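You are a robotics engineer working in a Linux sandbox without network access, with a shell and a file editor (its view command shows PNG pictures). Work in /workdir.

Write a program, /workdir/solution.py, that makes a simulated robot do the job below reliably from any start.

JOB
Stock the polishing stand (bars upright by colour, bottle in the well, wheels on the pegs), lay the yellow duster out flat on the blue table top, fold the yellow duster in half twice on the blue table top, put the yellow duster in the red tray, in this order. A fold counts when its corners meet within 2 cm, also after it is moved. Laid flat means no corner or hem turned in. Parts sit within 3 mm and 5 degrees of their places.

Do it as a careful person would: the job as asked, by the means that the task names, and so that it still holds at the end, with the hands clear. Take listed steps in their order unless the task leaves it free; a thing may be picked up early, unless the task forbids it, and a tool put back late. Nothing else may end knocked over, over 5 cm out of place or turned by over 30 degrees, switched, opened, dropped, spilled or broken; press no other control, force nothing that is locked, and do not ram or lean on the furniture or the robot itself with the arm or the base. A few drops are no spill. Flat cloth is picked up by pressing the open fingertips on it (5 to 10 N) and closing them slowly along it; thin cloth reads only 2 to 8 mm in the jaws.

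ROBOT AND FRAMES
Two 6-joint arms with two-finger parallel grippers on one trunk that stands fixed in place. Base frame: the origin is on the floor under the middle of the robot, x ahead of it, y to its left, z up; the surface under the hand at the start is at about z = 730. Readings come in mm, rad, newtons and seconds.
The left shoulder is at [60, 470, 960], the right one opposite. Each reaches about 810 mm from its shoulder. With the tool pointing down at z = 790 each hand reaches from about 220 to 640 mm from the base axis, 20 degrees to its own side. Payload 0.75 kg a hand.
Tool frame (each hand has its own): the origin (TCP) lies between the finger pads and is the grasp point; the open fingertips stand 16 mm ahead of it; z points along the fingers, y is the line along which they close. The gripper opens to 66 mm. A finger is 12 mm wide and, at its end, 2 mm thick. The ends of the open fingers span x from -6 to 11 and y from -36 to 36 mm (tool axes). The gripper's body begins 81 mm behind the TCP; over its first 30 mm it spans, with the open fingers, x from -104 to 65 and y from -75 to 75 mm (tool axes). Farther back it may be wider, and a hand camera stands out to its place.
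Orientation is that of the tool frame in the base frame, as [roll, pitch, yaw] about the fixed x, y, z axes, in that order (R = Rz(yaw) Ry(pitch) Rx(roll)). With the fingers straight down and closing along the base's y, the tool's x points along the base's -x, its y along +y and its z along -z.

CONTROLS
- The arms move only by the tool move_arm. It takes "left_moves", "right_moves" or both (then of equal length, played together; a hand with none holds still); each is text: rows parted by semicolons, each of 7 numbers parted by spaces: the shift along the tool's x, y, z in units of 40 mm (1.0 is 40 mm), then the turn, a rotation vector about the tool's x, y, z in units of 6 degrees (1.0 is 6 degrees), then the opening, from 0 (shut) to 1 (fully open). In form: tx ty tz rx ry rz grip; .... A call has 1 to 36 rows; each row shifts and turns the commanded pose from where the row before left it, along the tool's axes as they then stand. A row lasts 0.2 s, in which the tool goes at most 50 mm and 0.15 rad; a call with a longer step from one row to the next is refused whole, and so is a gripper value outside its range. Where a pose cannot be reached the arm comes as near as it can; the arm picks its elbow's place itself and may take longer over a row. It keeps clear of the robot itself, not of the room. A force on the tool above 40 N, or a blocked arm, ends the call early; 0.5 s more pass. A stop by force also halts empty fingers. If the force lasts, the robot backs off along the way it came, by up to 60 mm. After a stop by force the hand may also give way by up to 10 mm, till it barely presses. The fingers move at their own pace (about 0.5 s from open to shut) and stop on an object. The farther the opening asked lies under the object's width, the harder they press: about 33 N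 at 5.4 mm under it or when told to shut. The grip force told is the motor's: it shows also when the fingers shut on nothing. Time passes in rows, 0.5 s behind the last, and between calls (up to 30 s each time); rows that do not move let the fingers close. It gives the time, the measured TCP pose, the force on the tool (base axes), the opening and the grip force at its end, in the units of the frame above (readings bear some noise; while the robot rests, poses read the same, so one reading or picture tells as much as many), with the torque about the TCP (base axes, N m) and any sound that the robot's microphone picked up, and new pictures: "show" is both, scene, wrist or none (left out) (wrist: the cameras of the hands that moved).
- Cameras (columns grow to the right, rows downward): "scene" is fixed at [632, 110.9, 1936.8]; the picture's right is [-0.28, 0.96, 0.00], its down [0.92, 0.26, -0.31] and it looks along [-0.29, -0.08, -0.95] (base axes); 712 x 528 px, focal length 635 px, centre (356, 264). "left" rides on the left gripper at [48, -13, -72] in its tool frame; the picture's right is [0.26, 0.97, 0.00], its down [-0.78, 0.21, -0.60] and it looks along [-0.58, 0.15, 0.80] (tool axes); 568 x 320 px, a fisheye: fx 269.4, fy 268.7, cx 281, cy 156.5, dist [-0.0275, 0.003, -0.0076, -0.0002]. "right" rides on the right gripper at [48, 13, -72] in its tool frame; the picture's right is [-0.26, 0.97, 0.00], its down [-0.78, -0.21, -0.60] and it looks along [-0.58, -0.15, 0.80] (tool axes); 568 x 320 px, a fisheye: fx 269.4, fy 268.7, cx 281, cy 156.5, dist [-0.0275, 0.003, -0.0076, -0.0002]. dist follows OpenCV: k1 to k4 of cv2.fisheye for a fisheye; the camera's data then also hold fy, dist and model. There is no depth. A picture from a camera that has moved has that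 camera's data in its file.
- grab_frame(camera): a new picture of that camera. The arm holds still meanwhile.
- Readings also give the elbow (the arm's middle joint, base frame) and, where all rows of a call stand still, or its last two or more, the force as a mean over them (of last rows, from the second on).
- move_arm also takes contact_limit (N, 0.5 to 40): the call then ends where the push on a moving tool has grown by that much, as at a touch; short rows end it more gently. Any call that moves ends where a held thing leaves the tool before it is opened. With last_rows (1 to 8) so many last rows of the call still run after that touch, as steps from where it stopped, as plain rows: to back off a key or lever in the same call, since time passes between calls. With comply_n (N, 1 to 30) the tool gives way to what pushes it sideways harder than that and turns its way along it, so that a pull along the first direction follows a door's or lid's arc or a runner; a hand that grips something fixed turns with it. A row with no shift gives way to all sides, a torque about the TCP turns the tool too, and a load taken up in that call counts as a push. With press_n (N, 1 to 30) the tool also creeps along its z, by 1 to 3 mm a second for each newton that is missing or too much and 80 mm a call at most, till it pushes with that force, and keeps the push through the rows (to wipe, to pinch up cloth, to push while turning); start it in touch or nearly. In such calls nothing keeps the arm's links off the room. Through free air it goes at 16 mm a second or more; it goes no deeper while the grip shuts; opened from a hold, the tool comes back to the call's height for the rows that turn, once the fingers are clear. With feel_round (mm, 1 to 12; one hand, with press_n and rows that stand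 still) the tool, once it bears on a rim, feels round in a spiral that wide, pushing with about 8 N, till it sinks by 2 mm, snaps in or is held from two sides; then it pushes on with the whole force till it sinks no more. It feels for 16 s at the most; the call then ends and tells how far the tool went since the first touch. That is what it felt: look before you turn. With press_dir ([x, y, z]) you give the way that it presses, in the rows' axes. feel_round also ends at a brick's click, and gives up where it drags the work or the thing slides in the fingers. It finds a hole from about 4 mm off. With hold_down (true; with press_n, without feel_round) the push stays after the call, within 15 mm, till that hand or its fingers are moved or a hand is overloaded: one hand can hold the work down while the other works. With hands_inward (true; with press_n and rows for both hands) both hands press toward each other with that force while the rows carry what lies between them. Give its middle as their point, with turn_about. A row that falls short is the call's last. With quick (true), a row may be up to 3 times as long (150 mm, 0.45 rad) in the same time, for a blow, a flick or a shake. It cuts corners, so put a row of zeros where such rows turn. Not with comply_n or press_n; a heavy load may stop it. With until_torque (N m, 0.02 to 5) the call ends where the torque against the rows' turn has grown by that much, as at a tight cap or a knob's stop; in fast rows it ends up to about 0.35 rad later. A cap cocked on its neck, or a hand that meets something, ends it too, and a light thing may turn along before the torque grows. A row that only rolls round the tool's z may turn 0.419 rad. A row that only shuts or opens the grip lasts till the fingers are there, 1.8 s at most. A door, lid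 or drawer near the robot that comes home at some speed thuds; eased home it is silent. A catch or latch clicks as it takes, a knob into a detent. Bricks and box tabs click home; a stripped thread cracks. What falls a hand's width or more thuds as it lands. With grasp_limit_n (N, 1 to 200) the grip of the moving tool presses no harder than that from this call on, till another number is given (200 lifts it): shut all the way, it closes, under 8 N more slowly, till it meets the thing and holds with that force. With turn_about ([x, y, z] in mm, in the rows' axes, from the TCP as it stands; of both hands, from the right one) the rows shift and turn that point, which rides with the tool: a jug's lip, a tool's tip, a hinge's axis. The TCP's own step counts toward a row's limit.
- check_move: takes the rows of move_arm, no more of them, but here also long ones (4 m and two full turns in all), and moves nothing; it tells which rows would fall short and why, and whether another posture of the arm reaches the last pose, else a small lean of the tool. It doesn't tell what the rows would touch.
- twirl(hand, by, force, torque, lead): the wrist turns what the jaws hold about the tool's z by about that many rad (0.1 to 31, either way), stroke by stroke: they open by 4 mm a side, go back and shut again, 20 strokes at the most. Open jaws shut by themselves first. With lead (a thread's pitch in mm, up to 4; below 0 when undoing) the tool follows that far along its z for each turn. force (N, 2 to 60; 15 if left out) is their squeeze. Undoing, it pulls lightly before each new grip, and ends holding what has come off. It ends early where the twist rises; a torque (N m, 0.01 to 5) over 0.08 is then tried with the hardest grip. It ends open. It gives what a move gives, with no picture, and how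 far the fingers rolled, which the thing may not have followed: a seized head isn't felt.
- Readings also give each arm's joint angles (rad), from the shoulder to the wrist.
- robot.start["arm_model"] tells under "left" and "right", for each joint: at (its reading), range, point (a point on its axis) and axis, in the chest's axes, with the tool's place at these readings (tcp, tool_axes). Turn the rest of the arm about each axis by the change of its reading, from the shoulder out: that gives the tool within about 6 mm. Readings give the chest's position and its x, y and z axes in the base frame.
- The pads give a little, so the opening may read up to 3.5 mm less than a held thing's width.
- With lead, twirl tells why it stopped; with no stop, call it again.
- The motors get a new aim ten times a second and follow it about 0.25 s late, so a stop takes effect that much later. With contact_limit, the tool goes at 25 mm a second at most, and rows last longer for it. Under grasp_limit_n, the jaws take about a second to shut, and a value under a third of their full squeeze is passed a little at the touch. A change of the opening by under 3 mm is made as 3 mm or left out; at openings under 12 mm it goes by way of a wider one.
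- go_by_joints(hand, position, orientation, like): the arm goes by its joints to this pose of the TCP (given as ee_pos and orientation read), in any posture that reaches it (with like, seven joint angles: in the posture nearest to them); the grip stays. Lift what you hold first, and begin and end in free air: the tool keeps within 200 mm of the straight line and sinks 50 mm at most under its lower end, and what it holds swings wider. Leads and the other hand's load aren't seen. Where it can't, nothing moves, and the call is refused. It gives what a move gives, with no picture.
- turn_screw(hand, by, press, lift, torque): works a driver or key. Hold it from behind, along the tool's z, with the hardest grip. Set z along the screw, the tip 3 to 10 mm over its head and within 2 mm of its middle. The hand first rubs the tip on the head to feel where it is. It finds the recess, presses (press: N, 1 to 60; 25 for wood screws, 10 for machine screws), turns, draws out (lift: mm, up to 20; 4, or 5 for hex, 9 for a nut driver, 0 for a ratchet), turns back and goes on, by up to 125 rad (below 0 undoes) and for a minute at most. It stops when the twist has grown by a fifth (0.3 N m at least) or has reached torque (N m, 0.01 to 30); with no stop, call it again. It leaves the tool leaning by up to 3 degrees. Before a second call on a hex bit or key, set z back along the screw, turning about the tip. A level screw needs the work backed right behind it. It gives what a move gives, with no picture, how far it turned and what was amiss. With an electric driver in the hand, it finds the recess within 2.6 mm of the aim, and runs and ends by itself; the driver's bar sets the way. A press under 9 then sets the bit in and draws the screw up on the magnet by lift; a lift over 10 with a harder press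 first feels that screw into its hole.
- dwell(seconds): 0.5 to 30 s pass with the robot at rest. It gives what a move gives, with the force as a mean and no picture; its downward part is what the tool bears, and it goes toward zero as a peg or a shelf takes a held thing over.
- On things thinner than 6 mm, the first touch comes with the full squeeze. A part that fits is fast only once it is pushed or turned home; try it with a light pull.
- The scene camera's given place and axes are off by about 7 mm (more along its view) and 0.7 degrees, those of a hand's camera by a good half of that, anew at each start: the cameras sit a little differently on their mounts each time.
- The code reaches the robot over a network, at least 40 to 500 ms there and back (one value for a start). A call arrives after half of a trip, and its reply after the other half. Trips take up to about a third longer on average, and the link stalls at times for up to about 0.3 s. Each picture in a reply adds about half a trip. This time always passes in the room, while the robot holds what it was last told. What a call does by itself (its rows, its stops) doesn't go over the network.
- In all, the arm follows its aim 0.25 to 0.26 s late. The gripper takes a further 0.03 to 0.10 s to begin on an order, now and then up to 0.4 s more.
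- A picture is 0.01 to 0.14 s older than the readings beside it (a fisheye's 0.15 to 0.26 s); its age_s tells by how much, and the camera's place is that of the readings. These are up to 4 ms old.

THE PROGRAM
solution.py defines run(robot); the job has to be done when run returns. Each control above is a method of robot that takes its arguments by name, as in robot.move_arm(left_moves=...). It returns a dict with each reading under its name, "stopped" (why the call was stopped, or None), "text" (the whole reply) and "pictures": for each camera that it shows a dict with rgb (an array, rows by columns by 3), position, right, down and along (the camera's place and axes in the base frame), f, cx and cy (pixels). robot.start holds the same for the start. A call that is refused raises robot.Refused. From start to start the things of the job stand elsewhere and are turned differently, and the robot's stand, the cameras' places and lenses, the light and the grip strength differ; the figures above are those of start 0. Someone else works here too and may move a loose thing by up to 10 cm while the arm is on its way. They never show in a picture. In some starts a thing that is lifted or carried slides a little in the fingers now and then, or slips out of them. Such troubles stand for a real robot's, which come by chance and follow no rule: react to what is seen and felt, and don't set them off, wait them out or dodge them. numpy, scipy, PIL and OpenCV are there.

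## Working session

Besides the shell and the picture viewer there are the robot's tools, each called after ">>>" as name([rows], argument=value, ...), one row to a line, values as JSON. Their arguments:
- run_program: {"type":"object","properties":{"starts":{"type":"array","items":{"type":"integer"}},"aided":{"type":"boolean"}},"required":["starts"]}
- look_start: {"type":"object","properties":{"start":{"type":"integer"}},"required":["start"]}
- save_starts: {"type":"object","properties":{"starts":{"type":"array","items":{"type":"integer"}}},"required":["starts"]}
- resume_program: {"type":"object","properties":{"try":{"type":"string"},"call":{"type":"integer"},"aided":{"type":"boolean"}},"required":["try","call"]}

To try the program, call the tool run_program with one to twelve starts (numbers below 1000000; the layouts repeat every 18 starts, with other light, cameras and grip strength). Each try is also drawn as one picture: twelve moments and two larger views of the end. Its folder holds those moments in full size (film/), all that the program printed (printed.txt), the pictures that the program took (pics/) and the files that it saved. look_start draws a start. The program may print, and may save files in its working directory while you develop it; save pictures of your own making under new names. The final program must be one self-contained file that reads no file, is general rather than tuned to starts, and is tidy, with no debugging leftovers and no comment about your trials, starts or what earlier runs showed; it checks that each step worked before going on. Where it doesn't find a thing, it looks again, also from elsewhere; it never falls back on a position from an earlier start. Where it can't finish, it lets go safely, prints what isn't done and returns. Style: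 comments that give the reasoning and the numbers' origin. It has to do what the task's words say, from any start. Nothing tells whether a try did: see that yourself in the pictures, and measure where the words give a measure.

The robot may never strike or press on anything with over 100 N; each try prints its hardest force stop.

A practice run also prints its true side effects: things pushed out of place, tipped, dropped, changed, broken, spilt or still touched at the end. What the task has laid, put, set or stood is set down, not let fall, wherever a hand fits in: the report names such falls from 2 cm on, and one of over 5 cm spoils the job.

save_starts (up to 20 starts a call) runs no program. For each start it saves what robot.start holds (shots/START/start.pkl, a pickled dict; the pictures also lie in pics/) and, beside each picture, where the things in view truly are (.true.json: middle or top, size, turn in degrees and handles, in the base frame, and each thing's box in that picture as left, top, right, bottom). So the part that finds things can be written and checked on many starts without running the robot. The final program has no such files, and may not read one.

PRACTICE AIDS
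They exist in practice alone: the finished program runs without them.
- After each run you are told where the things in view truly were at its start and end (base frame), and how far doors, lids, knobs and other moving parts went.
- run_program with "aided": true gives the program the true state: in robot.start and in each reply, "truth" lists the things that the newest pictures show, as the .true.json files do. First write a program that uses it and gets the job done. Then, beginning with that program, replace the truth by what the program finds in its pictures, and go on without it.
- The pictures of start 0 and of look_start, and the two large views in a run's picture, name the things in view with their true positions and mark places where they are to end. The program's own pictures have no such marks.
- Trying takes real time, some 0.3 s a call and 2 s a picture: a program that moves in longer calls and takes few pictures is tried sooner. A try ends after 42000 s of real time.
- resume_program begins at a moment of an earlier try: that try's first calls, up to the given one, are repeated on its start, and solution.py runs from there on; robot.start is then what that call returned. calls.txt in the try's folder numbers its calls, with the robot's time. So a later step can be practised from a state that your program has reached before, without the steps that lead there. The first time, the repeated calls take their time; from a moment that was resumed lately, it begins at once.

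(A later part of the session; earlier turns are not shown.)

```bash
cd /workdir && cat dev/t128.py dev/t127.py dev/t125.py; cat dev/debug.py | head -80; sed -n 1,219p src/20_vision.py | grep -n "def \|class "
```

```text
from off import *
import re,glob,ast,sys
ims=[];labels=[]
for d in sorted(glob.glob('/workdir/runs/169_*')):
    L=open(d+'/out.txt').read().split('\n')
    for i,l in enumerate(L):
        if 'PACKET' in l:
            ns,c,out=[ast.literal_eval(x) for x in re.findall(r'\[[^\]]*\]',l)[1:]]
            for n in ns[int(sys.argv[1]):][:1]:
                v=load(d+'/v%03d.pkl'%n); t=[t for t in v.truth if t['name']=='yellow duster']
                p=v.project(at(np.array(c)-20*np.array(out),6)); s=3; R=55
                M=np.array([[s,0,-s*(p[0]-R)],[0,s,-s*(p[1]-R)]]); im=cv2.warpAffine(v.rgb,M,(2*R*s,2*R*s),flags=cv2.INTER_CUBIC)
                g=0
                if t:
                    a=np.array(t[0]['own_corners']); g=norm(a[:,None]-a).max()
                    for q in v.project(a): cv2.circle(im,tuple(int(x) for x in M@np.r_[q,1]),2,(255,0,255),-1)
                ims.append(im); labels.append('%s %d g%d'%(d[-3:],n,g))
show(ims,5,1,labels)
"""F1: top minus bottom, along the way to the hems, at the right and left end"""
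import re,glob,numpy as np,pickle,sys
def C(d,l):
    v=pickle.load(open(d+'/v%03d.pkl'%int(l[1:].split()[0]),'rb')); return np.array([t for t in v['truth'] if t['name']=='yellow duster'][0]['own_corners'])-(0,0,730)
rows=[]; f=lambda a:','.join('%3d'%round(x) for x in a); G=lambda b:round(np.linalg.norm(b[:,None]-b,axis=2).max())
for d in sorted(glob.glob("/workdir/runs/%s_*"%sys.argv[1])) if __name__=="__main__" else []:
    try: L=open(d+'/out.txt').read().split('\n')
    except: continue
    I=[i for i,l in enumerate(L) if l.endswith('] FLAT')]
    for n,(i,j) in enumerate(zip(I,I[1:]+[len(L)])):
        a=C(d,L[i]); loc=a[:,:2]-a[:,:2].mean(0); side=-1 if any('side -1' in x for x in L[i:j]) else 1
        o=[np.argmax(loc@(s[0]*side,s[1])) for s in ((-1,-1),(1,-1),(1,1),(-1,1))]
        S=[[x for x in L[i:j] if re.search(p,x)] for p in ('= (fold_first|_ordered)','= fold_second','= into_tray','pinched both')]
        if not S[0]: continue
        M=np.array([side,1,1]); b=C(d,S[0][-1])[o]*M
        t='%s #%d s%+d ty%d z %s w %s| R %s L %s'%(d.split('/')[-1][:3]+'_'+d.split('start')[1],n,side,o[3]%2,f(a[o,2]),S[3][0].split('both')[1] if S[3] else '',f(b[1]-b[0]),f(b[2]-b[3]))
        if S[1]:
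            b=C(d,S[1][-1])[o]*M
            if G(b)<100: t+=' | %d/%d  '%(G(b),G(b[:,:2]))+'  '.join(f(x) for x in b[1:]-b[0])
        if S[2]: b=C(d,S[2][-1]); t+=' | %d/%d'%(G(b),G(b[:,:2]))
        rows.append((side,n>0,t))
for r in sorted(rows): print(r[2])
from t123 import *
lib.peek=lambda *a:None; import time; lib.time=time; lib.pickle=pickle; lib.true=lambda *a:[]
src=open('/workdir/dev/main_f.py').read(); exec(src[src.index('def packet_views'):src.index('_report =')],lib.__dict__)
for T in TS:
  print('T',T); d=np.array([T[0]-493,T[1]-230,0.])
  def W():
        w=world(T)
        def send(rows,o):
            for a in rows: a.width=a.opening=2.5
        w.send=send; play=w.play; w.worst=[]
        def p2(paths,openings=None,**o):
            cols=w.obstacles()
            for a,path in paths.items():
                ws=np.resize(np.atleast_1d((openings or {}).get(a,a.opening)),len(path)); c=min(cols.clearance(p(hand_points(x))) for p,x in zip(path,ws)); r=min(a.room(p) for p in path)
                if c<12 or r<.03: w.worst.append('%d:%s%d/%.2f'%(len(w.log),a.name[0],c,r))
            return play(paths,openings,**o)
        w.play=p2
        for a in w.arms: a.find_aim=lambda:0
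        return w
  def view(n,s,h):
        v=load('/workdir/runs/162_start89/v%d.pkl'%n); v.number=n; v.pose=v.pose.moved(s); return cloth_in(v,h)
  b0=restore('/workdir/runs/162_start89/ck360.pkl').bed
  lib.true_heights=lambda w,a,b:(w.park(w.left),np.ones(2),np.zeros(2))[1:]
  w=W(); c=view(360,np.r_[w.bed-b0-(6,4),0],2); w.look=lambda *a:c.view; w.fold_first(c); print('  F1',' '.join(w.worst))
  s=np.array([max(317,T[0]-143)-350,d[1],0])
  for side in (1,-1):
    w=W(); w.open_side=side; c=view(397,s,7.5); w.look=lambda a:(print('     ',a.name,(a.pose*w.mount(a)).p.round(),round(np.arccos(-a.pose.R[2,2])/DEG)),c.view)[1]; lib.packet_views(w,c,str(side)); print('  PV',' '.join(w.worst))
    for n in (380,397):
        w=W(); w.open_side=side; st=[view(n,s,5)]; w.duster=lambda:st[-1]; sl=w.slide
        def slide(c,a,g):
            sl(c,a,g); v=c.view; P=Pose(np.r_[g,0],rot_z(a))*Pose(np.r_[-c.middle,0],np.eye(3)); v.pose=P*v.pose; st.append(cloth_in(v,5))
        w.slide=slide; print('  UN',side,n,w.unfold(),' '.join(w.worst))
import pickle, time, traceback
np.set_printoptions(suppress=True, precision=1, linewidth=220)
_OUT = open('out.txt', 'w')
_STATE = {'n': 0, 't': 0, 'log': [], 'w0': time.time()}
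def note(*words):
    print('[%d %.0fs %.0fw]' % (_STATE['n'], _STATE['t'], time.time() - _STATE['w0']), *[('%.2f' % w if isinstance(w, float) else w) for w in words], file=_OUT, flush=True)
class Spy:
    def __init__(s, robot): s.r = robot; s.start = robot.start; s.Refused = robot.Refused; s.truth = robot.start.get('truth')
    def __getattr__(s, name):
        def call(**k):
            r = getattr(s.r, name)(**k); _STATE['n'] += 1; _STATE['t'] = r.get('time', _STATE['t'])
            if r.get('truth'): s.truth = r['truth']
            s.last = r
            if r.get('stopped'): note('STOP', r['stopped'][:70])
            ex = [l for l in r['text'].split('\n') if not l.startswith(('time', 'left_', 'right_', 'chest', 'left joints', 'right joints', 'taken', 'stopped', 'stops so far'))]
            if ex: note('TEXT', ' / '.join(ex)[:200])
            return r
        return call
_look = World.look
def _spy_look(self, arm=None):
    v = _look(self, arm)
    d = dict(rgb=v.rgb.astype(np.uint8), lens=v.lens.__dict__, p=v.pose.p, R=v.pose.R, clear=np.packbits(v.clear), ref=v.reference, name=arm.name if arm else 'scene',
             truth=getattr(self.robot, 'truth', None), hands={a.name: (a.pose.p, a.pose.R, a.width) for a in self.arms}, given={k: self.given[k] + self.errors[k] for k in ('stand', 'table') if k in self.given})
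    pickle.dump(d, open('v%03d.pkl' % _STATE['n'], 'wb'))
    v.number = _STATE['n']
    return v
World.look = _spy_look
def save_world(w, f='world.pkl'):
    pickle.dump(dict(errors=w.errors, given={k: (v.p, v.R) if isinstance(v, Pose) else v for k, v in w.given.items()}, refs=w.references), open(f, 'wb'))
class _P(pickle.Pickler):
    def persistent_id(s, o):
        if isinstance(o, Pose): return ('Pose', o.p, o.R)
        if isinstance(o, Part): return ('Part', o.colour, o.pose.p, o.pose.R)
        if isinstance(o, Arm): return ('Arm', o.name)
        if isinstance(o, (View, Matches, Spy)): return ('none',)
        return None
def checkpoint(w, tag=''):
    note('CHECKPOINT', tag)
    d = {k: v for k, v in w.__dict__.items() if k not in ('robot', 'sightings', 'left', 'right', 'arms')}
    _P(open('ck%03d.pkl' % _STATE['n'], 'wb')).dump(dict(w=d, arms={a.name: a.__dict__ for a in w.arms}, n=_STATE['n'], truth=w.robot.truth))
def restore(cls, robot, path):
    w = cls.__new__(cls); w.robot = Spy(robot); w.left = Arm.__new__(Arm); w.right = Arm.__new__(Arm); w.arms = (w.left, w.right); w.sightings = []
    class U(pickle.Unpickler):
        def persistent_load(s, i): return Pose(i[1], i[2]) if i[0] == 'Pose' else getattr(w, i[1]) if i[0] == 'Arm' else Part(i[1], Pose(i[2], i[3])) if i[0] == 'Part' else None
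    d = U(open(path, 'rb')).load(); w.__dict__.update(d['w'])
    for k, v in d['arms'].items(): getattr(w, k).__dict__.update(v)
    for a in w.arms: a.senses = np.where([1, 0, 0, 1, 0, 1], -np.sign(a.shoulder[1]), 1); a.strayed = False
    _STATE['n'] = d['n']
    if not w.robot.truth: w.robot.truth = d['truth']
    return w
def resumed(robot):
    """The checkpoint, of those named in dev/resume.txt, that fits the state in which this run begins."""
    if robot.start['time'] < 0.5: return None
    class U(pickle.Unpickler):
        def persistent_load(s, i): return i
    def miss(path):
        d = U(open(path, 'rb')).load()
        return sum(norm(d['arms'][n]['read_pose'][1] - robot.start[n + '_ee_pos']) for n in ('left', 'right'))
    paths = ['/workdir/runs/' + l.strip() for l in open('/workdir/dev/resume.txt') if l.strip()]
    best = min(paths, key=miss); note('resumed', best, miss(best))
    return best
def true(w, name): return [t for t in (w.robot.truth or []) if t['name'] == name]
def cloth_truth(w, tag=''):
    if tag in ('tent', 'sheet', 'laid') or tag.endswith('!'): w.look()
    t = true(w, 'yellow duster')
    if not t: note(tag, 'no cloth truth'); return None
    c = np.array(t[0]['own_corners']); c[:, 2] -= 730
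    note(tag, 'CLOTH', c.astype(int).tolist(), 'top', t[0]['top_z'] - 730, 'open', t[0].get('lies_open'))
    return c
def report(w, tag, cloth, ok=None):
    t = true(w, 'yellow duster'); m, ahead, size = cloth.frame()
    words = [np.round(size), 'short %d' % cloth.shortfalls().max(), 'fill %.3f' % (cloth.area / size.prod()), round(angle_of(ahead) / DEG), ok]
    if t:
        t = t[0]; c = np.array(t['own_corners']) - (0, 0, 730)
        local = np.c_[(c[:, :2] - m) @ np.array([ahead, left_of(ahead)]).T, c[:, 2]]
        gaps = [(round(norm(c[i] - c[j])), round(norm((c[i] - c[j])[:2]))) for i in range(4) for j in range(i) if norm(c[i] - c[j]) < 120]
        words = [np.round(local).astype(int).tolist(), 'top', round(t['top_z'] - 730), 'GAP', gaps if len(gaps) < 3 else np.max(gaps, 0)] + words
    note('=', tag, *words); note('LAYERS', tag, layers(w)); checkpoint(w)
    if PEEK and tag in ('fold_second', 'into_tray') and size.max() < 190:
        survey(w, cloth, tag); w.park()
3:class Lens:
6:    def __init__(self, picture):
11:    def stretch(self, angle):
14:    def pixels(self, X):
21:    def rays(self, pixels):
32:def given_pose(picture):
37:class View:
40:    def __init__(self, picture, pose):
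50:    def project(self, points, pose=None):
54:    def lift(self, pixels, height):
59:    def spots(self, height=0.0):
63:    def colours(self, pixels, blur=0.6):
69:    def shows(self, pixels, border=3):
75:    def silhouette(self, points):
82:    def cover(self, points, margin=2):
85:    def table_chroma(self, region):
92:    def painted(self, colour):
111:def grown(mask, pixels):
117:def blobs(mask, least):
124:def mask_pixels(mask):
134:def edge_line(a, b, across, mix, step=4.0):
141:def edge_box(x0, x1, y0, y1, z, mix, inward, step=4.0):
148:def ring(radius, z, count=32):
153:def edge_ring(centre, radius, mix, inward, count=32):
158:def edge_pixels(view, seen_from, edges):
167:class Matches:
170:    def __init__(self, view, seen_from, edges, reach):
188:    def misses(self, seen_from):
191:    def hits(self, seen_from, within=0.9):
195:def softened(misses, scale):
200:def fit_edges(view, edges, seen_from, spread, reaches=(8, 5, 3, 2)):
215:def edge_score(view, seen_from, edges, blur=2.0):
```

```bash
cd /workdir/dev && python3 t127.py 169 | cut -c1-170; cat t130.py t131.py t134.py; sed -n 1,30p off.py
```

```text
169_200 #0 s-1 ty1 z   4, 17,  1,  1 w  2.70 2.40| R -34, -5, 16 L   8, -6,-10
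169_202 #0 s-1 ty0 z  11,  1, 12,  5 w  4.40 3.70| R -29,-17, -2 L   7, -6,-11
169_203 #0 s-1 ty0 z   1,  2, 10,  3 w  2.40 2.20| R  14, -6, -1 L  -1,-15, 21 | 19/19    7, -3,  0    0,-19,  4    0,-16,  8
169_207 #0 s-1 ty0 z  12,  1, 19,  3 w  4.10 2.80| R -27,-16,  0 L  -2,-23, 16 | 32/32  -28,-16,  0  -25,-17,  0   -2,-23, 18
169_208 #0 s-1 ty0 z   9,  6, 12, 10 w  4.50 3.50| R   1,-42,  7 L   0,-23, 23
169_209 #0 s-1 ty1 z   3,  1,  1,  2 w  5.80 4.00| R -16, -1, -3 L   4, -8, -1 | 23/22  -16, -8,  0   -1,-22,  7   -5,-20, 11
169_211 #0 s-1 ty1 z   1,  1,  1,  1 w  3.40 2.90| R -28,-16,-10 L  17,  4, -3
169_202 #1 s-1 ty0 z   6, 11,  2,  4 w  2.40 4.10| R -29,-12,  4 L   3,-13,-12
169_202 #2 s-1 ty1 z   2,  1,  1,  1 w  4.80 2.70| R -21, -5, -8 L   9,  2,  0 | 88/87  -22, -8, -7   -4, -8,  4  -79, 37, 11
169_203 #1 s-1 ty0 z   1,  1, 23,  1 w  2.40 4.20| R -26,-17,-10 L  -5,-38, 15
169_203 #2 s-1 ty0 z   1,  1, 15,  2 w  2.40 2.20| R -21,-21, -8 L   0,-32,  0
169_203 #3 s-1 ty0 z   1,  1,  8,  1 w  2.60 3.70| R -23,-17, -6 L -10,-16,-17
169_205 #1 s-1 ty1 z   1,  1,  4,  5 w  3.10 2.80| R  13,-10, -8 L   3, 34,  4 | 53/52   15, -8, -5   -6,-31, 14   -6, 21,  4
169_208 #1 s-1 ty1 z   4,  1,  1,  1 w  2.80 3.10| R  12, 13,  2 L   8, 12, -2 | 47/25   13, 13,  2    8,-10, 43   11, 15, 18
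169_210 #1 s-1 ty1 z   2,  3,  7,  1 w  4.50 7.70| R  -6,  9, -2 L  -4, 26,  6
169_211 #1 s-1 ty1 z   1,  1,  1,  1 w  3.10 2.30| R -27, -7, -9 L  19,  3,  5
169_211 #2 s-1 ty1 z   1,  1,  2,  1 w  3.40 2.10| R -31,-11,-11 L  18,  4,  5
169_201 #0 s+1 ty1 z   3,  9,  1,  4 w  4.30 2.20| R   2, -1,  8 L   4,  1,  1 | 16/9    2,  0,  8   -2, -2, 13   -6,  3, 14
169_204 #0 s+1 ty1 z   1,  2, 11,  2 w  3.90 3.20| R   8,  5,  2 L   9, -6,  4 | 12/9    6,  3,  0    5, -4,  4   -1, -2,  8
169_205 #0 s+1 ty1 z   4, 13,  1,  6 w  3.80 3.50| R  -5,  2, 10 L   2, -4,  3 | 22/19    0,  2,  2   -5,-16, 14    4,-10,  8
169_206 #0 s+1 ty1 z   3,  4,  1,  1 w  3.60 3.10| R   6, -4,  4 L  16, 10, 14 | 20/20    5, -3,  2   -1,-20,  0   -7, -7,  5
169_210 #0 s+1 ty0 z   1, 23,  5,  1 w  2.20 3.80| R  -3,  9, 13 L   2,-17, 22 | 21/13    3, -4,  2    1,-11, 11   -2,-13, 17
169_205 #2 s+1 ty0 z   1,  8, 13,  6 w  2.40 4.20| R -10, -7,  5 L  -2,-19, -1 | 17/15  -11, -9,  3    1,-15,  0    1,-15,  7 | 14/13
169_206 #1 s+1 ty0 z  16,  1,  1,  1 w  2.40 2.60| R -12,-14, -5 L   5,-15,  7 | 26/26  -14,-15, -4   -8,-15,  5  -14,-22,  4
169_206 #2 s+1 ty1 z   1,  2, 10,  4 w  2.40 3.10| R   5, -3,  2 L   5,  2, 20
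169_206 #3 s+1 ty1 z   7,  4,  1,  8 w  4.10 4.10| R   4,  4,  5 L  32,  2,  4 | 35/27    3,  2,  1   -7,-16, 11  -21,-10, 24
169_207 #1 s+1 ty0 z   1,  5,  9,  1 w  2.90 2.90| R   7, -9,  4 L  -3,-12, -8
from off import *
import re,glob,ast,sys
def cases(g='169'):
  for d in sorted(glob.glob('/workdir/runs/%s_*'%g)):
    L=open(d+'/out.txt').read().split('\n')
    for i,l in enumerate(L):
        if 'HEM VIEWS' in l:
            m=re.search(r'VIEWS (\S+) (\[.*?\]) (\[\[.*\]\])',l); side,ns,cs=map(ast.literal_eval,m.groups())
            vs=[load(d+'/v%03d.pkl'%n) for n in ns]; a=np.array([t for t in vs[0].truth if t['name']=='yellow duster'][0]['own_corners'])
            yield d[-3:]+' %d'%ns[0],side,vs,np.array(cs),np.array([a[np.argmin(norm(a[:,:2]-c))] for c in cs])
if __name__=='__main__':
  ims=[];labels=[]
  for name,side,vs,cs,a in list(cases())[int(sys.argv[1]):int(sys.argv[2])]:
    for v in vs: ims.append(dots(img(v),v.project(a),1,r=2)); labels.append('%s s%d z %s'%(name,side,(a[:,2]-730).round()))
  show(ims,2,1.2,labels)
from t130 import *
D=[]
for name,side,vs,cs,a in cases():
    seen=[cloth_in(v,0) for v in vs]
    for k in (0,1):
        D.append(dict(name=name,side=side,k=k,c=cs[k],a=a[k],o=[s.outline[s.free] for s in (seen if k==0 else seen[::-1])],eye=[v.pose.p for v in (vs if k==0 else vs[::-1])]))
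pickle.dump(D,open('/tmp/hem.pkl','wb'))
D.sort(key=lambda d:-d['a'][2]); ims=[];labels=[]
for d in D[:32]+D[-16:]:
    im=np.full((200,200,3),255,np.uint8); S=np.array([-d['side'],1-2*d['k']]); f=lambda p:((p-d['c'])*S+15)*2
    dots(im,f(d['o'][0]),1,(0,0,255),1); dots(im,f(d['o'][1]),1,(255,0,0),1); dots(im,f(d['a'][:2]),1,(0,160,0),3)
    ims.append(im); labels.append('%s s%d k%d z%d'%(d['name'][:3],d['side'],d['k'],d['a'][2]-730))
show(ims,8,1,labels)
from t130 import *
R=[]
for name,side,vs,cs,a in cases():
    seen=[cloth_in(v,0) for v in vs]; left=unit(cs[1]-cs[0]); ahead=-left_of(left)
    for k in (0,1):
        above,afar=seen if k==0 else seen[::-1]; ax=np.array([-side*ahead,(1-2*k)*left]).T
        A,B=((s.outline[s.free]-cs[k])@ax for s in (above,afar))
        def profile(P,xs,i=0): return np.array([P[np.abs(P[:,i]-x)<3,1-i].min(initial=99) for x in xs])
        xs=np.arange(0,120,4.); x0=np.median(profile(A,np.arange(24,50,4),1)); pa,pb=profile(A,xs+x0),profile(B,xs+x0); ok=(pa<30)&(pb<30)
        sh=np.where(ok,pa-pb,np.nan); base=np.nanpercentile(sh[6:],10) if ok[6:].any() else 0
        h=np.nanmax(np.r_[sh[1:3],base])-base; hump=np.nanmax(np.r_[sh[:14],base])-base
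        y0=np.median(pa[6:13]); blunt=((A-(x0,y0))@(.707,.707))[norm(A)<60].min()
        t=(a[k,:2]-cs[k])@ax
        R.append((a[k,2]-730,'%s s%+d k%d z%3d in %3d | h %3d hump %3d base %3d blunt %3d n%d'%(name,side,k,a[k,2]-730,t@(.707,.707),1.2*h,1.2*hump,base,blunt,ok.sum())))
R.sort(key=lambda r:-r[0]); n=(len(R)+1)//2
for i in range(n): print(R[i][1].ljust(75),R[i+n][1] if i+n<len(R) else '')
from lib import *
import lib,pickle,glob,sys
sys.path.insert(0,'/workdir')
from mont import mont
np.set_printoptions(suppress=True,precision=1,linewidth=220)
def load(f):
    d=pickle.load(open(f,'rb'));L=d['lens']
    pic=dict(rgb=d['rgb'],f=L['focal'][0],fy=L['focal'][1],cx=L['centre'][0],cy=L['centre'][1],dist=L['dist'])
    v=View(pic,Pose(d['p'],d['R']));v.clear=np.unpackbits(d['clear'])[:v.clear.size].reshape(v.clear.shape)>0;v.reference=d['ref'];v.d=d;v.name=d['name'];v.truth=d['truth']
    v.hands={k:Pose(p,R) for k,(p,R,w) in d['hands'].items()}
    return v
def img(v,s=1): return cv2.resize(v.rgb.astype(np.uint8),None,fx=s,fy=s,interpolation=cv2.INTER_CUBIC)
def dots(im,px,s=1,c=(255,0,255),r=1):
    for u in np.atleast_2d(px):
        if abs(u).max()<5000: cv2.circle(im,tuple(((u+.5)*s-.5).round().astype(int).tolist()),r,c,-1)
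    return im
def show(ims,cols=2,s=1,labels=None,out='/workdir/v/a.png'): mont(ims,cols,s,out,labels)
```

```bash
cd /workdir && sed -n 37,130p src/20_vision.py; cat dev/t123.py | head -50
```

```text
class View:
    """A picture with its camera's pose; `clear` marks the pixels that nothing of the robot covers."""

    def __init__(self, picture, pose):
        self.picture, self.rgb = picture, np.asarray(picture["rgb"], np.float32)
        self.lens, self.pose = Lens(picture), pose
        self.clear = np.ones(self.rgb.shape[:2], bool)
        self.blur, self.blurred = None, None
        smooth = cv2.GaussianBlur(self.rgb, (0, 0), 0.7)
        logs = np.log(smooth + 4)
        self.light = smooth.mean(2)
        self.chroma = np.dstack([logs[..., 0] - logs[..., 1], logs[..., 2] - logs[..., 1]])

    def project(self, points, pose=None):
        pose = pose or self.pose
        return self.lens.pixels((np.asarray(points, float) - pose.p) @ pose.R)

    def lift(self, pixels, height):
        """The points `height` over the table that show at these pixels."""
        rays = self.lens.rays(pixels) @ self.pose.R.T
        return self.pose.p + rays * (TABLE_Z + height - self.pose.p[2]) / np.minimum(rays[..., 2:], -1e-3)

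    def spots(self, height=0.0):
        """The same for every pixel of the picture."""
        return self.lift(np.indices(self.clear.shape)[::-1].transpose(1, 2, 0), height)

    def colours(self, pixels, blur=0.6):
        if blur != self.blur:
            self.blur, self.blurred = blur, cv2.GaussianBlur(self.rgb, (0, 0), blur)
        where = [pixels[..., 1], pixels[..., 0]]
        return np.stack([map_coordinates(self.blurred[..., k], where, order=1, mode="nearest") for k in range(3)], -1)

    def shows(self, pixels, border=3):
        rows, columns = self.clear.shape
        x, y = np.rint(pixels[..., 0]).astype(int), np.rint(pixels[..., 1]).astype(int)
        inside = (x >= border) & (x < columns - border) & (y >= border) & (y < rows - border)
        return inside & self.clear[y.clip(0, rows - 1), x.clip(0, columns - 1)]

    def silhouette(self, points):
        """Mask of the convex body that the points span."""
        mask = np.zeros(self.clear.shape, np.uint8)
        pixels = np.clip(self.project(points), -2000, 2000)
        cv2.fillConvexPoly(mask, cv2.convexHull(np.rint(pixels * 8).astype(np.int32)), 1, shift=3)
        return mask > 0

    def cover(self, points, margin=2):
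        self.clear = self.clear & ~grown(self.silhouette(points), margin)

    def table_chroma(self, region):
        """The blue top is the commonest bluish thing in a region of the table: take that colour."""
        chroma = self.chroma[region & self.clear]
        bluish = chroma[:, 1] - chroma[:, 0]
        low, high = np.percentile(bluish, (60, 92))
        return np.median(chroma[(bluish >= low) & (bluish <= high)], 0)

    def painted(self, colour):
        """Mask of one colour. Its limits lie between the clusters of log(R/G) and log(B/G), taken
        against the blue top's own, which cancels the light's and the camera's cast."""
        u, v = (self.chroma - self.reference).transpose(2, 0, 1)
        if colour == "blue":
            mask = (v - u > 0.24) & (u < -0.1)
        elif colour == "green":
            mask = (u < -0.15) & (v < -0.3)
        elif colour == "brown":
            mask = (u > 0.42) & (u < 0.8) & (v < -0.55 * u) & (v > -1.25 * u)
        elif colour == "red":
            mask = (u > 0.65) & (v > -0.55 * u)
        elif colour == "yellow":
            mask = (v < -0.55) & (u > 0.1) & (v < -1.5 * u)
        else:
            mask = (np.hypot(u - 0.19, v + 0.22) < 0.16)        # grey or white
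        return mask & (self.light > 22) & self.clear


def grown(mask, pixels):
    """A mask widened by so many pixels, or narrowed if the number is negative."""
    disc = cv2.getStructuringElement(cv2.MORPH_ELLIPSE, (2 * abs(pixels) + 1,) * 2)
    return (cv2.dilate if pixels > 0 else cv2.erode)(mask.astype(np.uint8), disc) > 0


def blobs(mask, least):
    """Connected pieces of a mask with at least so many pixels, largest first."""
    count, labels, stats, _ = cv2.connectedComponentsWithStats(mask.astype(np.uint8))
    order = sorted(range(1, count), key=lambda k: -stats[k, cv2.CC_STAT_AREA])
    return [labels == k for k in order if stats[k, cv2.CC_STAT_AREA] >= least]


def mask_pixels(mask):
    return np.argwhere(mask)[:, ::-1].astype(float)


# An edge model is an array with one row per sample: point, direction across the edge, direction
# along it, and the mix of R, G, B that rises across it (all zero: any change of colour will do).
RED, GREEN, BLUE = (1, 0, 0), (0, 1, 0), (0, 0, 1)
from dry import *
def world(T):
    d=np.array([T[0]-493,T[1]-230,0.]); w=restore('/workdir/runs/162_start89/ck360.pkl'); w.given['table']=w.given['table']+d; w.given['stand']=w.given['stand']+d; w.tray=w.tray.moved(d)
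    for p in w.seated: p.__init__(p.colour,p.pose.moved(d))
    return w
def gazing(w,arm,eye,target,rightward):
    sight=unit(target-eye); right=unit(rightward-rightward@sight*sight)
    return Pose(eye,np.c_[right,np.cross(sight,right),sight]@rot((-21*DEG,0,0)))*w.mount(arm).inv()
TS=((493,230),(493,180),(493,80),(442,30),(442,130),(393,30),(393,80))
if __name__=='__main__':
  for T in TS:
    w=world(T); cols=w.obstacles(); print(T,'bed',w.bed)
    for side in (-1,1):
        t=at(w.bed+(side*126,0),0); o=[]
        for arm in w.arms:
          for r in (1,-1):
            ok=[]
            for d in (-60,0,40,80,120,160,200):
                p=gazing(w,arm,t+(-side*d,0,220),t,np.array([0,r,0.])); ps=[p.moved((0,y,0)) for y in (-90,90)]
                if min(map(arm.room,ps))>.03 and min(cols.clearance(q(hand_points(66))) for q in ps)>15: ok.append(d)
            o.append('%s%+d %s'%(arm.name[0],r,ok))
        print('   side',side,o)
    w.rolls=dict(left=0,right=0); y=w.rim_before((400,0))[1]+26-146
    print('   fwd',[x for x in range(430,520,10) if w.within_reach(at((x,y),22),266)],[x for x in range(230,300,10) if w.within_reach(at((x,y),152),266)])
```

```bash
cd /workdir/dev && python3 t128.py 0 && cp ../v/a.png ../v/b.png && python3 t128.py 1; ls ../runs | awk -F_ '{print $1}' | uniq -c | tail -22; grep -l "SURVEY\|survey" ../runs/*/out.txt | wc -l; grep -n "def survey" -A22 folds.py exp.py | head -60
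```

```text
      1 148
      1 149
      1 150
      1 151
      1 152
      1 153
      1 154
      1 155
      1 156
      1 157
      1 158
      1 159
      1 160
      1 161
      1 162
     12 163
     12 164
     12 165
     12 166
     12 167
      1 168
     12 169
34
folds.py:9:def survey(w, cloth, tag='', high=110):
folds.py-10-    middle, ahead, size = cloth.frame(); a = w.left; ns = []
folds.py-11-    for k, (x, y) in enumerate(((45, 15), (45, -20), (45, -55))):
folds.py-12-        pose = tips_at(at(middle + x * ahead + y * left_of(ahead), high), angle_of(ahead), -0 * DEG)
folds.py-13-        w.fly(a, pose, opening=66) if not k else w.go(a, pose)
folds.py-14-        ns.append(w.look(a).number)
folds.py-15-    note('SURVEY', tag, ns)
folds.py-16-def tc(w, tag):
folds.py-17-    w.look(); t = true(w, 'yellow duster')[0]; c = np.array(t['own_corners']) - (0, 0, 730)
folds.py-18-    d = norm(c[:, None] - c); 
folds.py-19-    note(tag, 'TC', c.astype(int).tolist(), 'top %d' % (t['top_z'] - 730), 'd', np.round([d[0, 2], d[1, 3]]) if d[d > 0].min() > 120 else np.round(np.unique(d[(d > 0) & (d < 120)])[-2:])); return c
folds.py-20-def tug(w, c, k, pull=14, force=3):
folds.py-21-    q = c.quad(); arm = w.left
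folds.py-22-    for end in q[[k, k - 2]]:
folds.py-23-        out = unit(end - q.mean(0)); spots = [at(end + (s - 45) * out, 0) for s in np.linspace(0, pull, 5)]
folds.py-24-        path = max(([tips_at(spot, bearing(arm, spot), lean * DEG) for spot in spots] for lean in (0, 8, -8, 16, -16, 24, -24, 32, 40)), key=lambda path: min(0.06, *map(arm.room, path)))
folds.py-25-        w.touch(arm, path[0], 0, force)
folds.py-26-        w.play({arm: [pose.moved(arm.pose.p + arm.slack - path[0].p) for pose in path[1:]]}, pressing=True)
folds.py-27-        w.go(arm, arm.pose.raised(30), speed=6); w.let_go(arm); tc(w, 'tugged')
folds.py-28-def drag(w, start, vec, force=3, thick=0, span=0):
folds.py-29-    arm = w.left; spots = [at(start + s * vec, thick) for s in np.linspace(0, 1, int(norm(vec) / 5) + 1)]
folds.py-30-    path = max(([tips_at(spot, bearing(arm, spot), lean * DEG) for spot in spots] for lean in (0, 8, -8, 16, -16, 24, -24, 32, 40)), key=lambda path: min(0.06, *map(arm.room, path)))
folds.py-31-    w.touch(arm, path[0], span, force)
```

View /workdir/v/b.png

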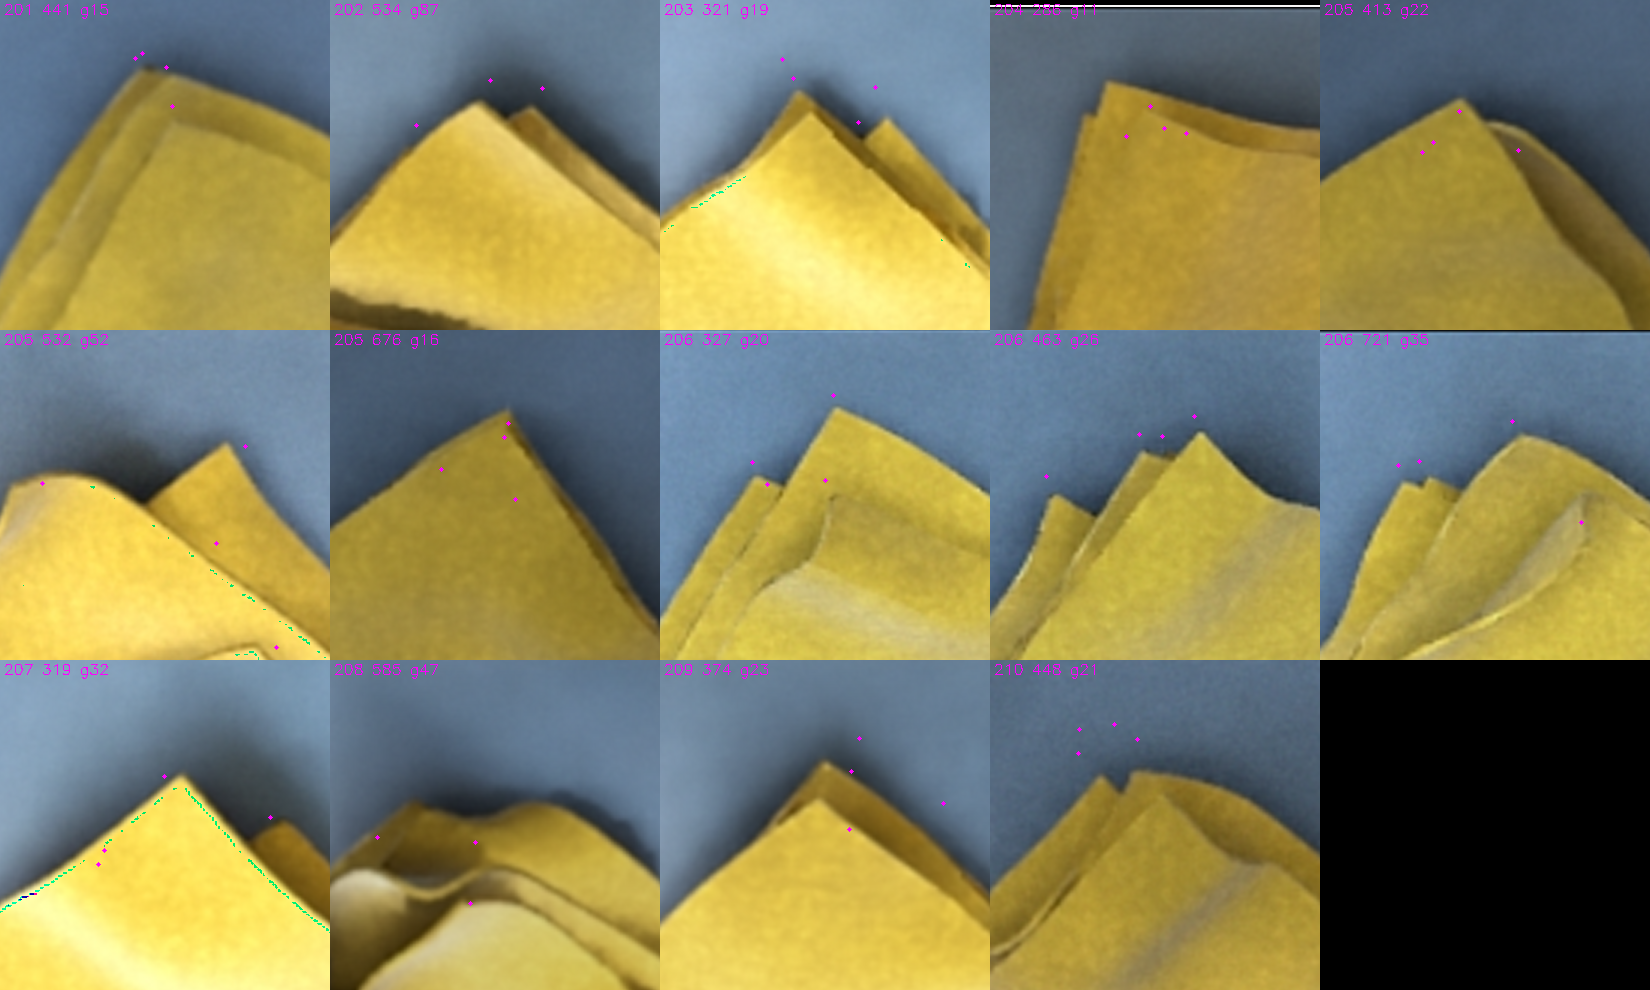

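View /workdir/v/a.png

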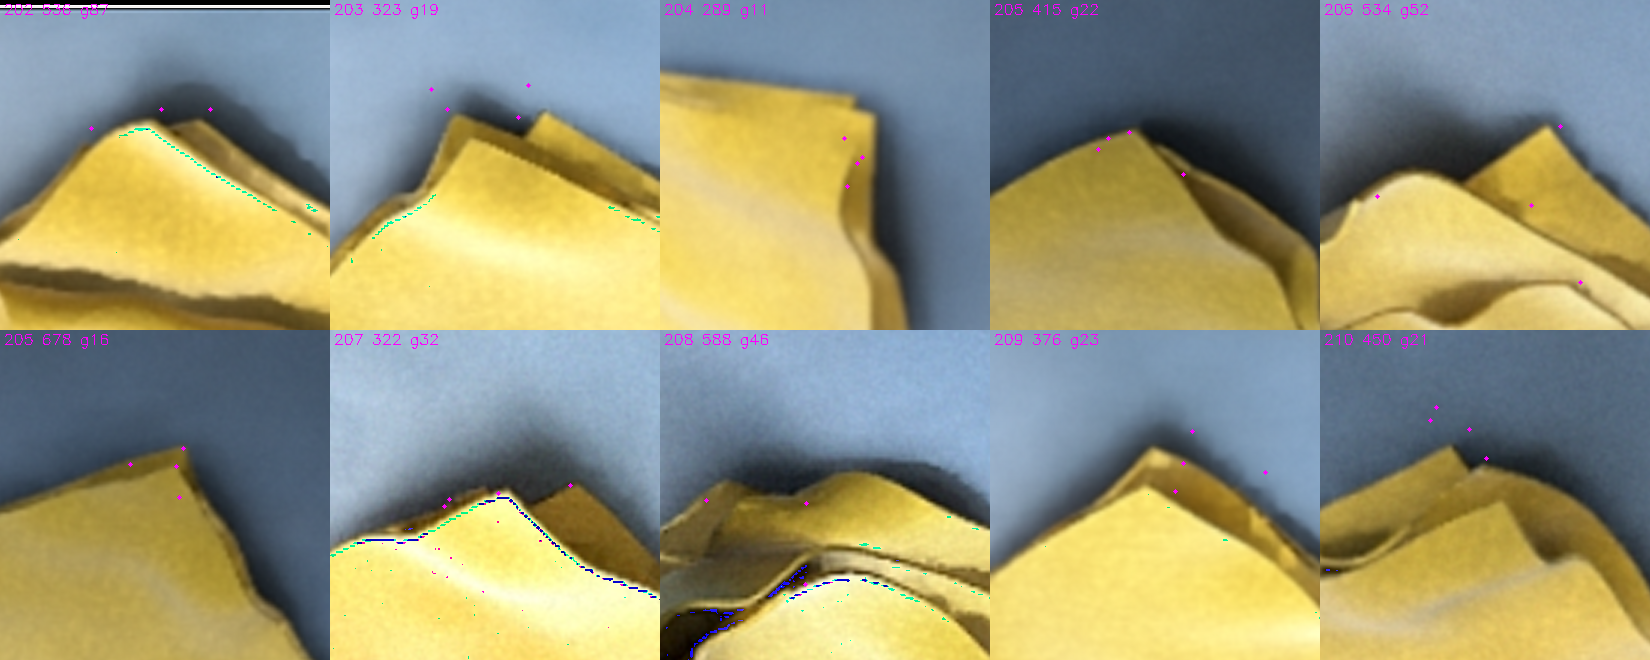

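```bash
cd /workdir/dev && cat > t137.py <<'E'
from off import *
import re,glob,ast,sys
def cases(g='169',k=0):
  for d in sorted(glob.glob('/workdir/runs/%s_*'%g)):
    L=open(d+'/out.txt').read().split('\n')
    for i,l in enumerate(L):
        if 'PACKET' in l:
            ns,c,out=[ast.literal_eval(x) for x in re.findall(r'\[[^\]]*\]',l)[1:4]]
            for n in ns[k:][:1]:
                v=load(d+'/v%03d.pkl'%n); a=np.array([t for t in v.truth if t['name']=='yellow duster'][0]['own_corners'])
                yield d[-3:]+' %d'%n,v,np.array(c),np.array(out),a
def edges(v,c,out,h=5):
    axes=rot_z(angle_of(out)+135*DEG)[:,:2]
    grid=(np.indices((200,200)).transpose(1,2,0)-60)/2
    px=v.project(at(c,h)+grid@axes.T); rgb=v.colours(px,0.4); I=np.log(rgb[...,:2].mean(2)+4).astype(np.float32)
    D=cv2.GaussianBlur(I,(0,0),1.2)-cv2.GaussianBlur(I,(0,0),3)
    return rgb,np.hypot(*np.gradient(D)),D,axes
if __name__=='__main__':
  ims=[];labels=[]
  for name,v,c,out,a in cases():
    rgb,E,D,axes=edges(v,c,out); g=norm(a[:,None]-a).max()
    ims+=[rgb.clip(0,255).astype(np.uint8),np.dstack([(E*25000).clip(0,255).astype(np.uint8)]*3)]; labels+=['%s g%d'%(name,g),'%.4f'%np.median(E[100:,100:])]
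  show(ims,6,1.4,labels)
E
python3 t137.py
```

```text
(no output)
```

View /workdir/v/a.png

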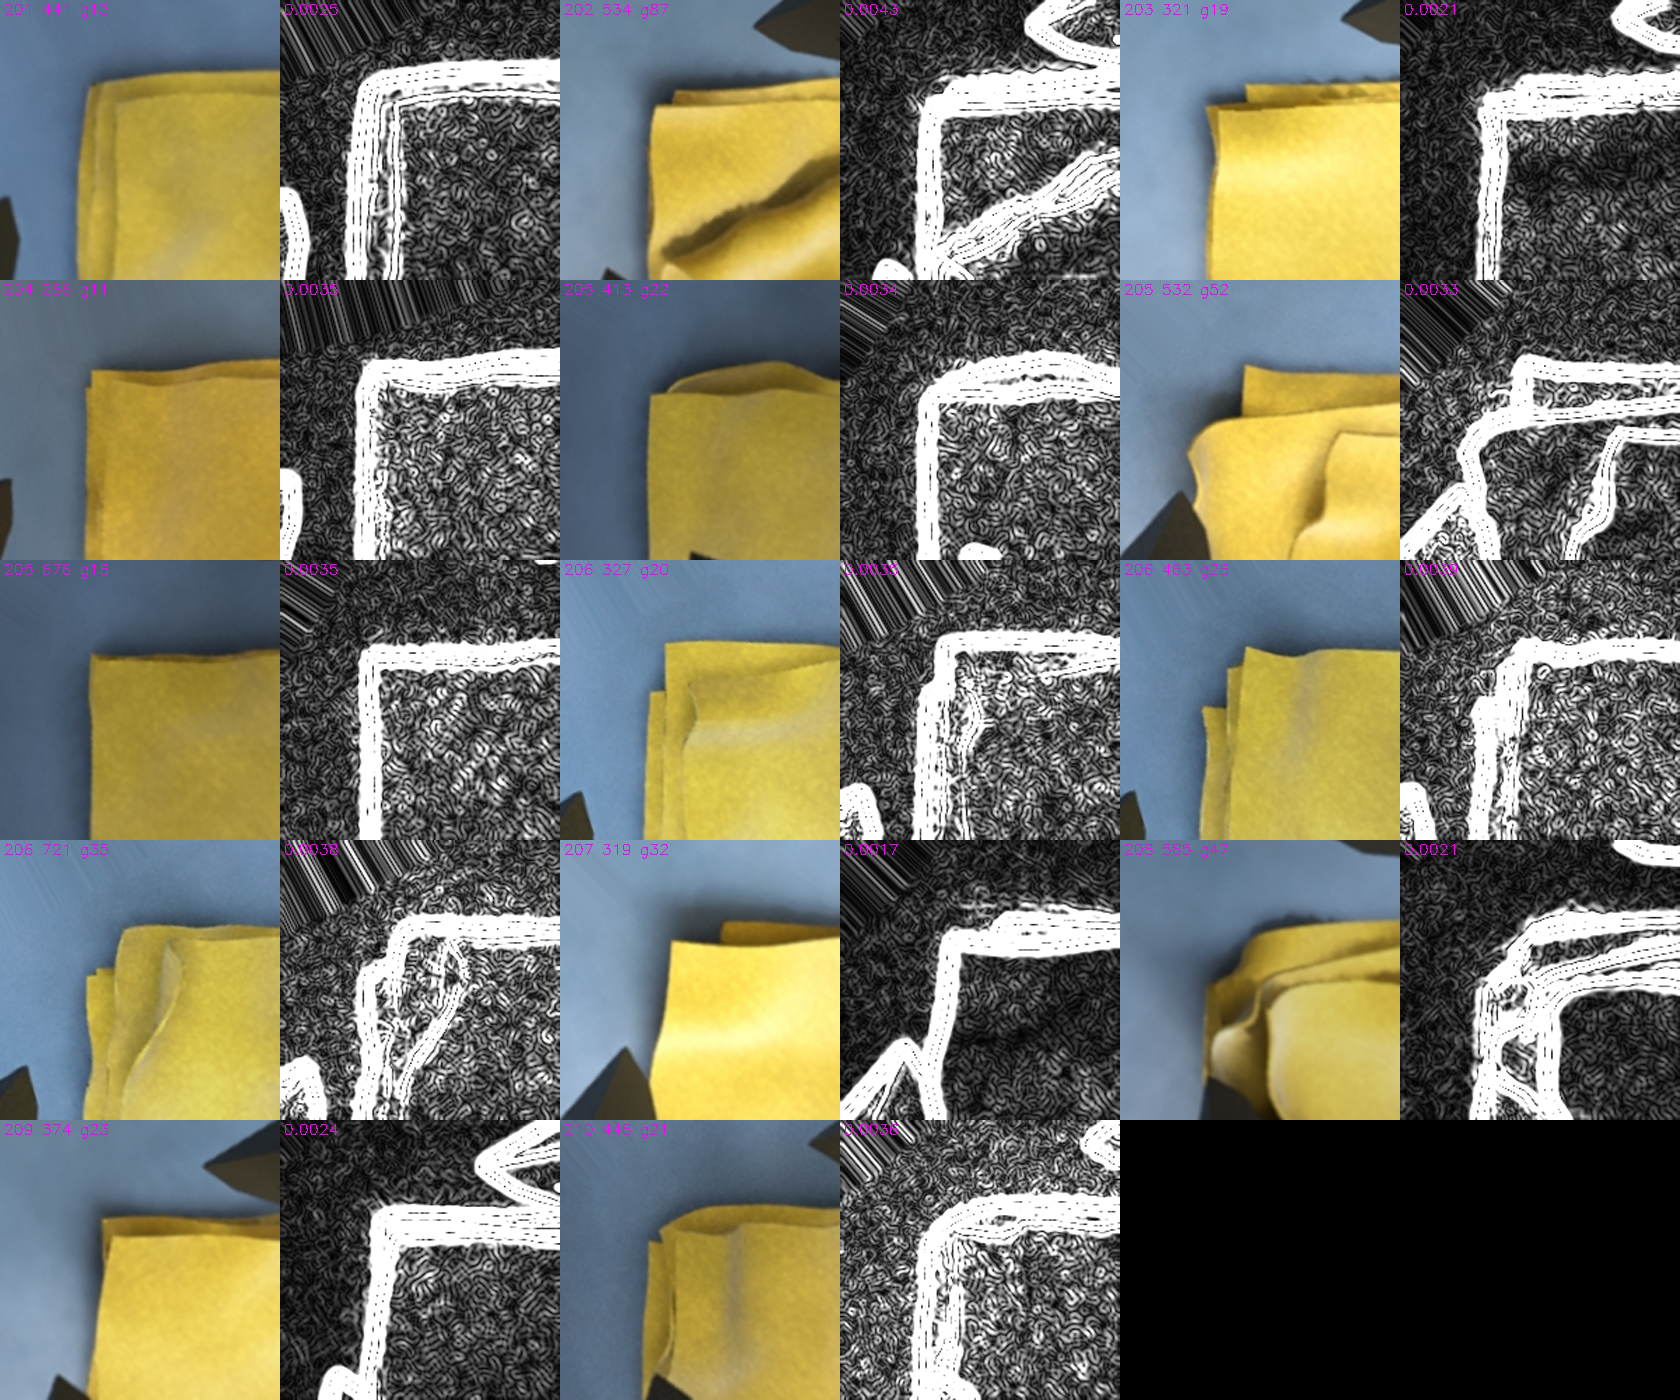

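```bash
cd /workdir/dev && cat > t138.py <<'E'
from t130 import *
D=[]
for name,side,vs,cs,a in cases():
    for k in (0,1):
        if a[k,2]>739: D.append((a[k,2]-730,name,side,k,vs if k==0 else vs[::-1],cs[k],a[k]))
D.sort(key=lambda d:-d[0]); ims=[];labels=[]
for z,name,side,k,vs,c,a in D[:16]:
    for v in vs:
        p=v.project(a); s=2.5; R=40; M=np.array([[s,0,-s*(p[0]-R)],[0,s,-s*(p[1]-R)]]); ims.append(cv2.warpAffine(v.rgb,M,(200,200),flags=cv2.INTER_LINEAR)); labels.append('%s s%d k%d z%d'%(name[:3],side,k,z))
show(ims,8,1,labels)
E
python3 t138.py; python3 t134.py | head -24 | cut -c1-150
```

```text
203 491 s-1 k1 z 23 in  13 | h  22 hump  22 base  -7 blunt   6 n19          210 636 s+1 k0 z  2 in  -4 | h   0 hump   7 base   5 blunt   6 n28
210 414 s+1 k0 z 23 in   8 | h  16 hump  17 base   5 blunt   2 n26          211 680 s-1 k1 z  2 in   0 | h   4 hump   5 base   3 blunt   1 n18
207 281 s-1 k1 z 19 in   8 | h  25 hump  50 base   1 blunt   1 n18          200 441 s-1 k1 z  1 in   1 | h   5 hump   5 base   1 blunt   2 n18
200 441 s-1 k0 z 17 in  14 | h   0 hump   2 base   3 blunt   5 n19          200 445 s+1 k1 z  1 in  -1 | h   1 hump   2 base   2 blunt   4 n14
203 587 s-1 k1 z 15 in  13 | h  11 hump  11 base   0 blunt   7 n19          202 276 s-1 k0 z  1 in  -2 | h   2 hump   3 base   2 blunt   2 n17
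205 379 s+1 k0 z 13 in   8 | h  10 hump  11 base   2 blunt   0 n23          202 496 s-1 k0 z  1 in   0 | h   5 hump   5 base   3 blunt   5 n18
205 642 s+1 k1 z 13 in   6 | h   4 hump   4 base   3 blunt   2 n10          202 496 s-1 k1 z  1 in   1 | h   5 hump   6 base   0 blunt   2 n19
202 276 s-1 k1 z 12 in   4 | h  10 hump  10 base   0 blunt   1 n20          202 500 s+1 k1 z  1 in   8 | h   7 hump   7 base   0 blunt   7 n14
207 285 s+1 k0 z 12 in   0 | h   0 hump   0 base   0 blunt -61 n10          203 287 s+1 k0 z  1 in   0 | h   4 hump   5 base   0 blunt   4 n30
208 377 s-1 k1 z 12 in   5 | h   3 hump   4 base   1 blunt   4 n19          203 491 s-1 k0 z  1 in  -3 | h   0 hump   5 base -11 blunt   5 n18
202 280 s+1 k0 z 11 in   6 | h   6 hump   7 base   1 blunt  -1 n27          203 495 s+1 k0 z  1 in  -2 | h   2 hump   2 base   1 blunt   1 n28
202 329 s-1 k0 z 11 in  -3 | h   1 hump   1 base   3 blunt   0 n20          203 495 s+1 k1 z  1 in   4 | h   7 hump   7 base   0 blunt   3 n19
204 252 s+1 k1 z 11 in   7 | h   8 hump   8 base   0 blunt   0 n17          203 587 s-1 k0 z  1 in  -2 | h   0 hump   5 base   2 blunt   3 n20
203 283 s-1 k1 z 10 in   5 | h   4 hump   7 base   0 blunt   0 n19          203 591 s+1 k0 z  1 in  -2 | h   1 hump   4 base   2 blunt   1 n27
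208 381 s+1 k1 z 10 in   0 | h  18 hump  19 base  -4 blunt   0 n19          203 659 s-1 k0 z  1 in  -5 | h   0 hump   3 base   2 blunt   0 n18
207 576 s+1 k1 z  9 in   5 | h   6 hump   6 base   7 blunt   5 n14          203 663 s+1 k0 z  1 in   0 | h   0 hump   1 base   0 blunt   2 n30
208 381 s+1 k0 z  9 in   9 | h   6 hump  11 base   1 blunt   8 n29          203 663 s+1 k1 z  1 in   5 | h   6 hump   6 base   0 blunt   4 n15
203 659 s-1 k1 z  8 in  20 | h   4 hump   4 base   0 blunt  11 n20          204 248 s-1 k0 z  1 in  -3 | h   5 hump   8 base   3 blunt   2 n19
205 642 s+1 k0 z  8 in   7 | h   6 hump   6 base   2 blunt   1 n30          205 379 s+1 k1 z  1 in   3 | h   0 hump   1 base  -1 blunt   5 n10
210 632 s-1 k1 z  7 in  13 | h   3 hump   3 base  -1 blunt   0 n18          205 494 s-1 k0 z  1 in   3 | h   0 hump   7 base   3 blunt   6 n19
202 333 s+1 k0 z  6 in   5 | h   3 hump   3 base   3 blunt   0 n25          205 498 s+1 k0 z  1 in   7 | h   4 hump  16 base   3 blunt   5 n28
205 375 s-1 k1 z  6 in  -1 | h   9 hump   9 base   4 blunt   1 n17          205 638 s-1 k0 z  1 in   0 | h   0 hump   8 base   3 blunt   1 n19
205 638 s-1 k1 z  6 in  -7 | h   0 hump   6 base   0 blunt  -1 n17          207 281 s-1 k0 z  1 in   0 | h   0 hump   0 base  -1 blunt   0 n18
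208 377 s-1 k0 z  6 in   5 | h   3 hump   3 base   0 blunt   2 n16          207 572 s-1 k0 z  1 in   5 | h   2 hump   4 base   2 blunt   3 n18
```

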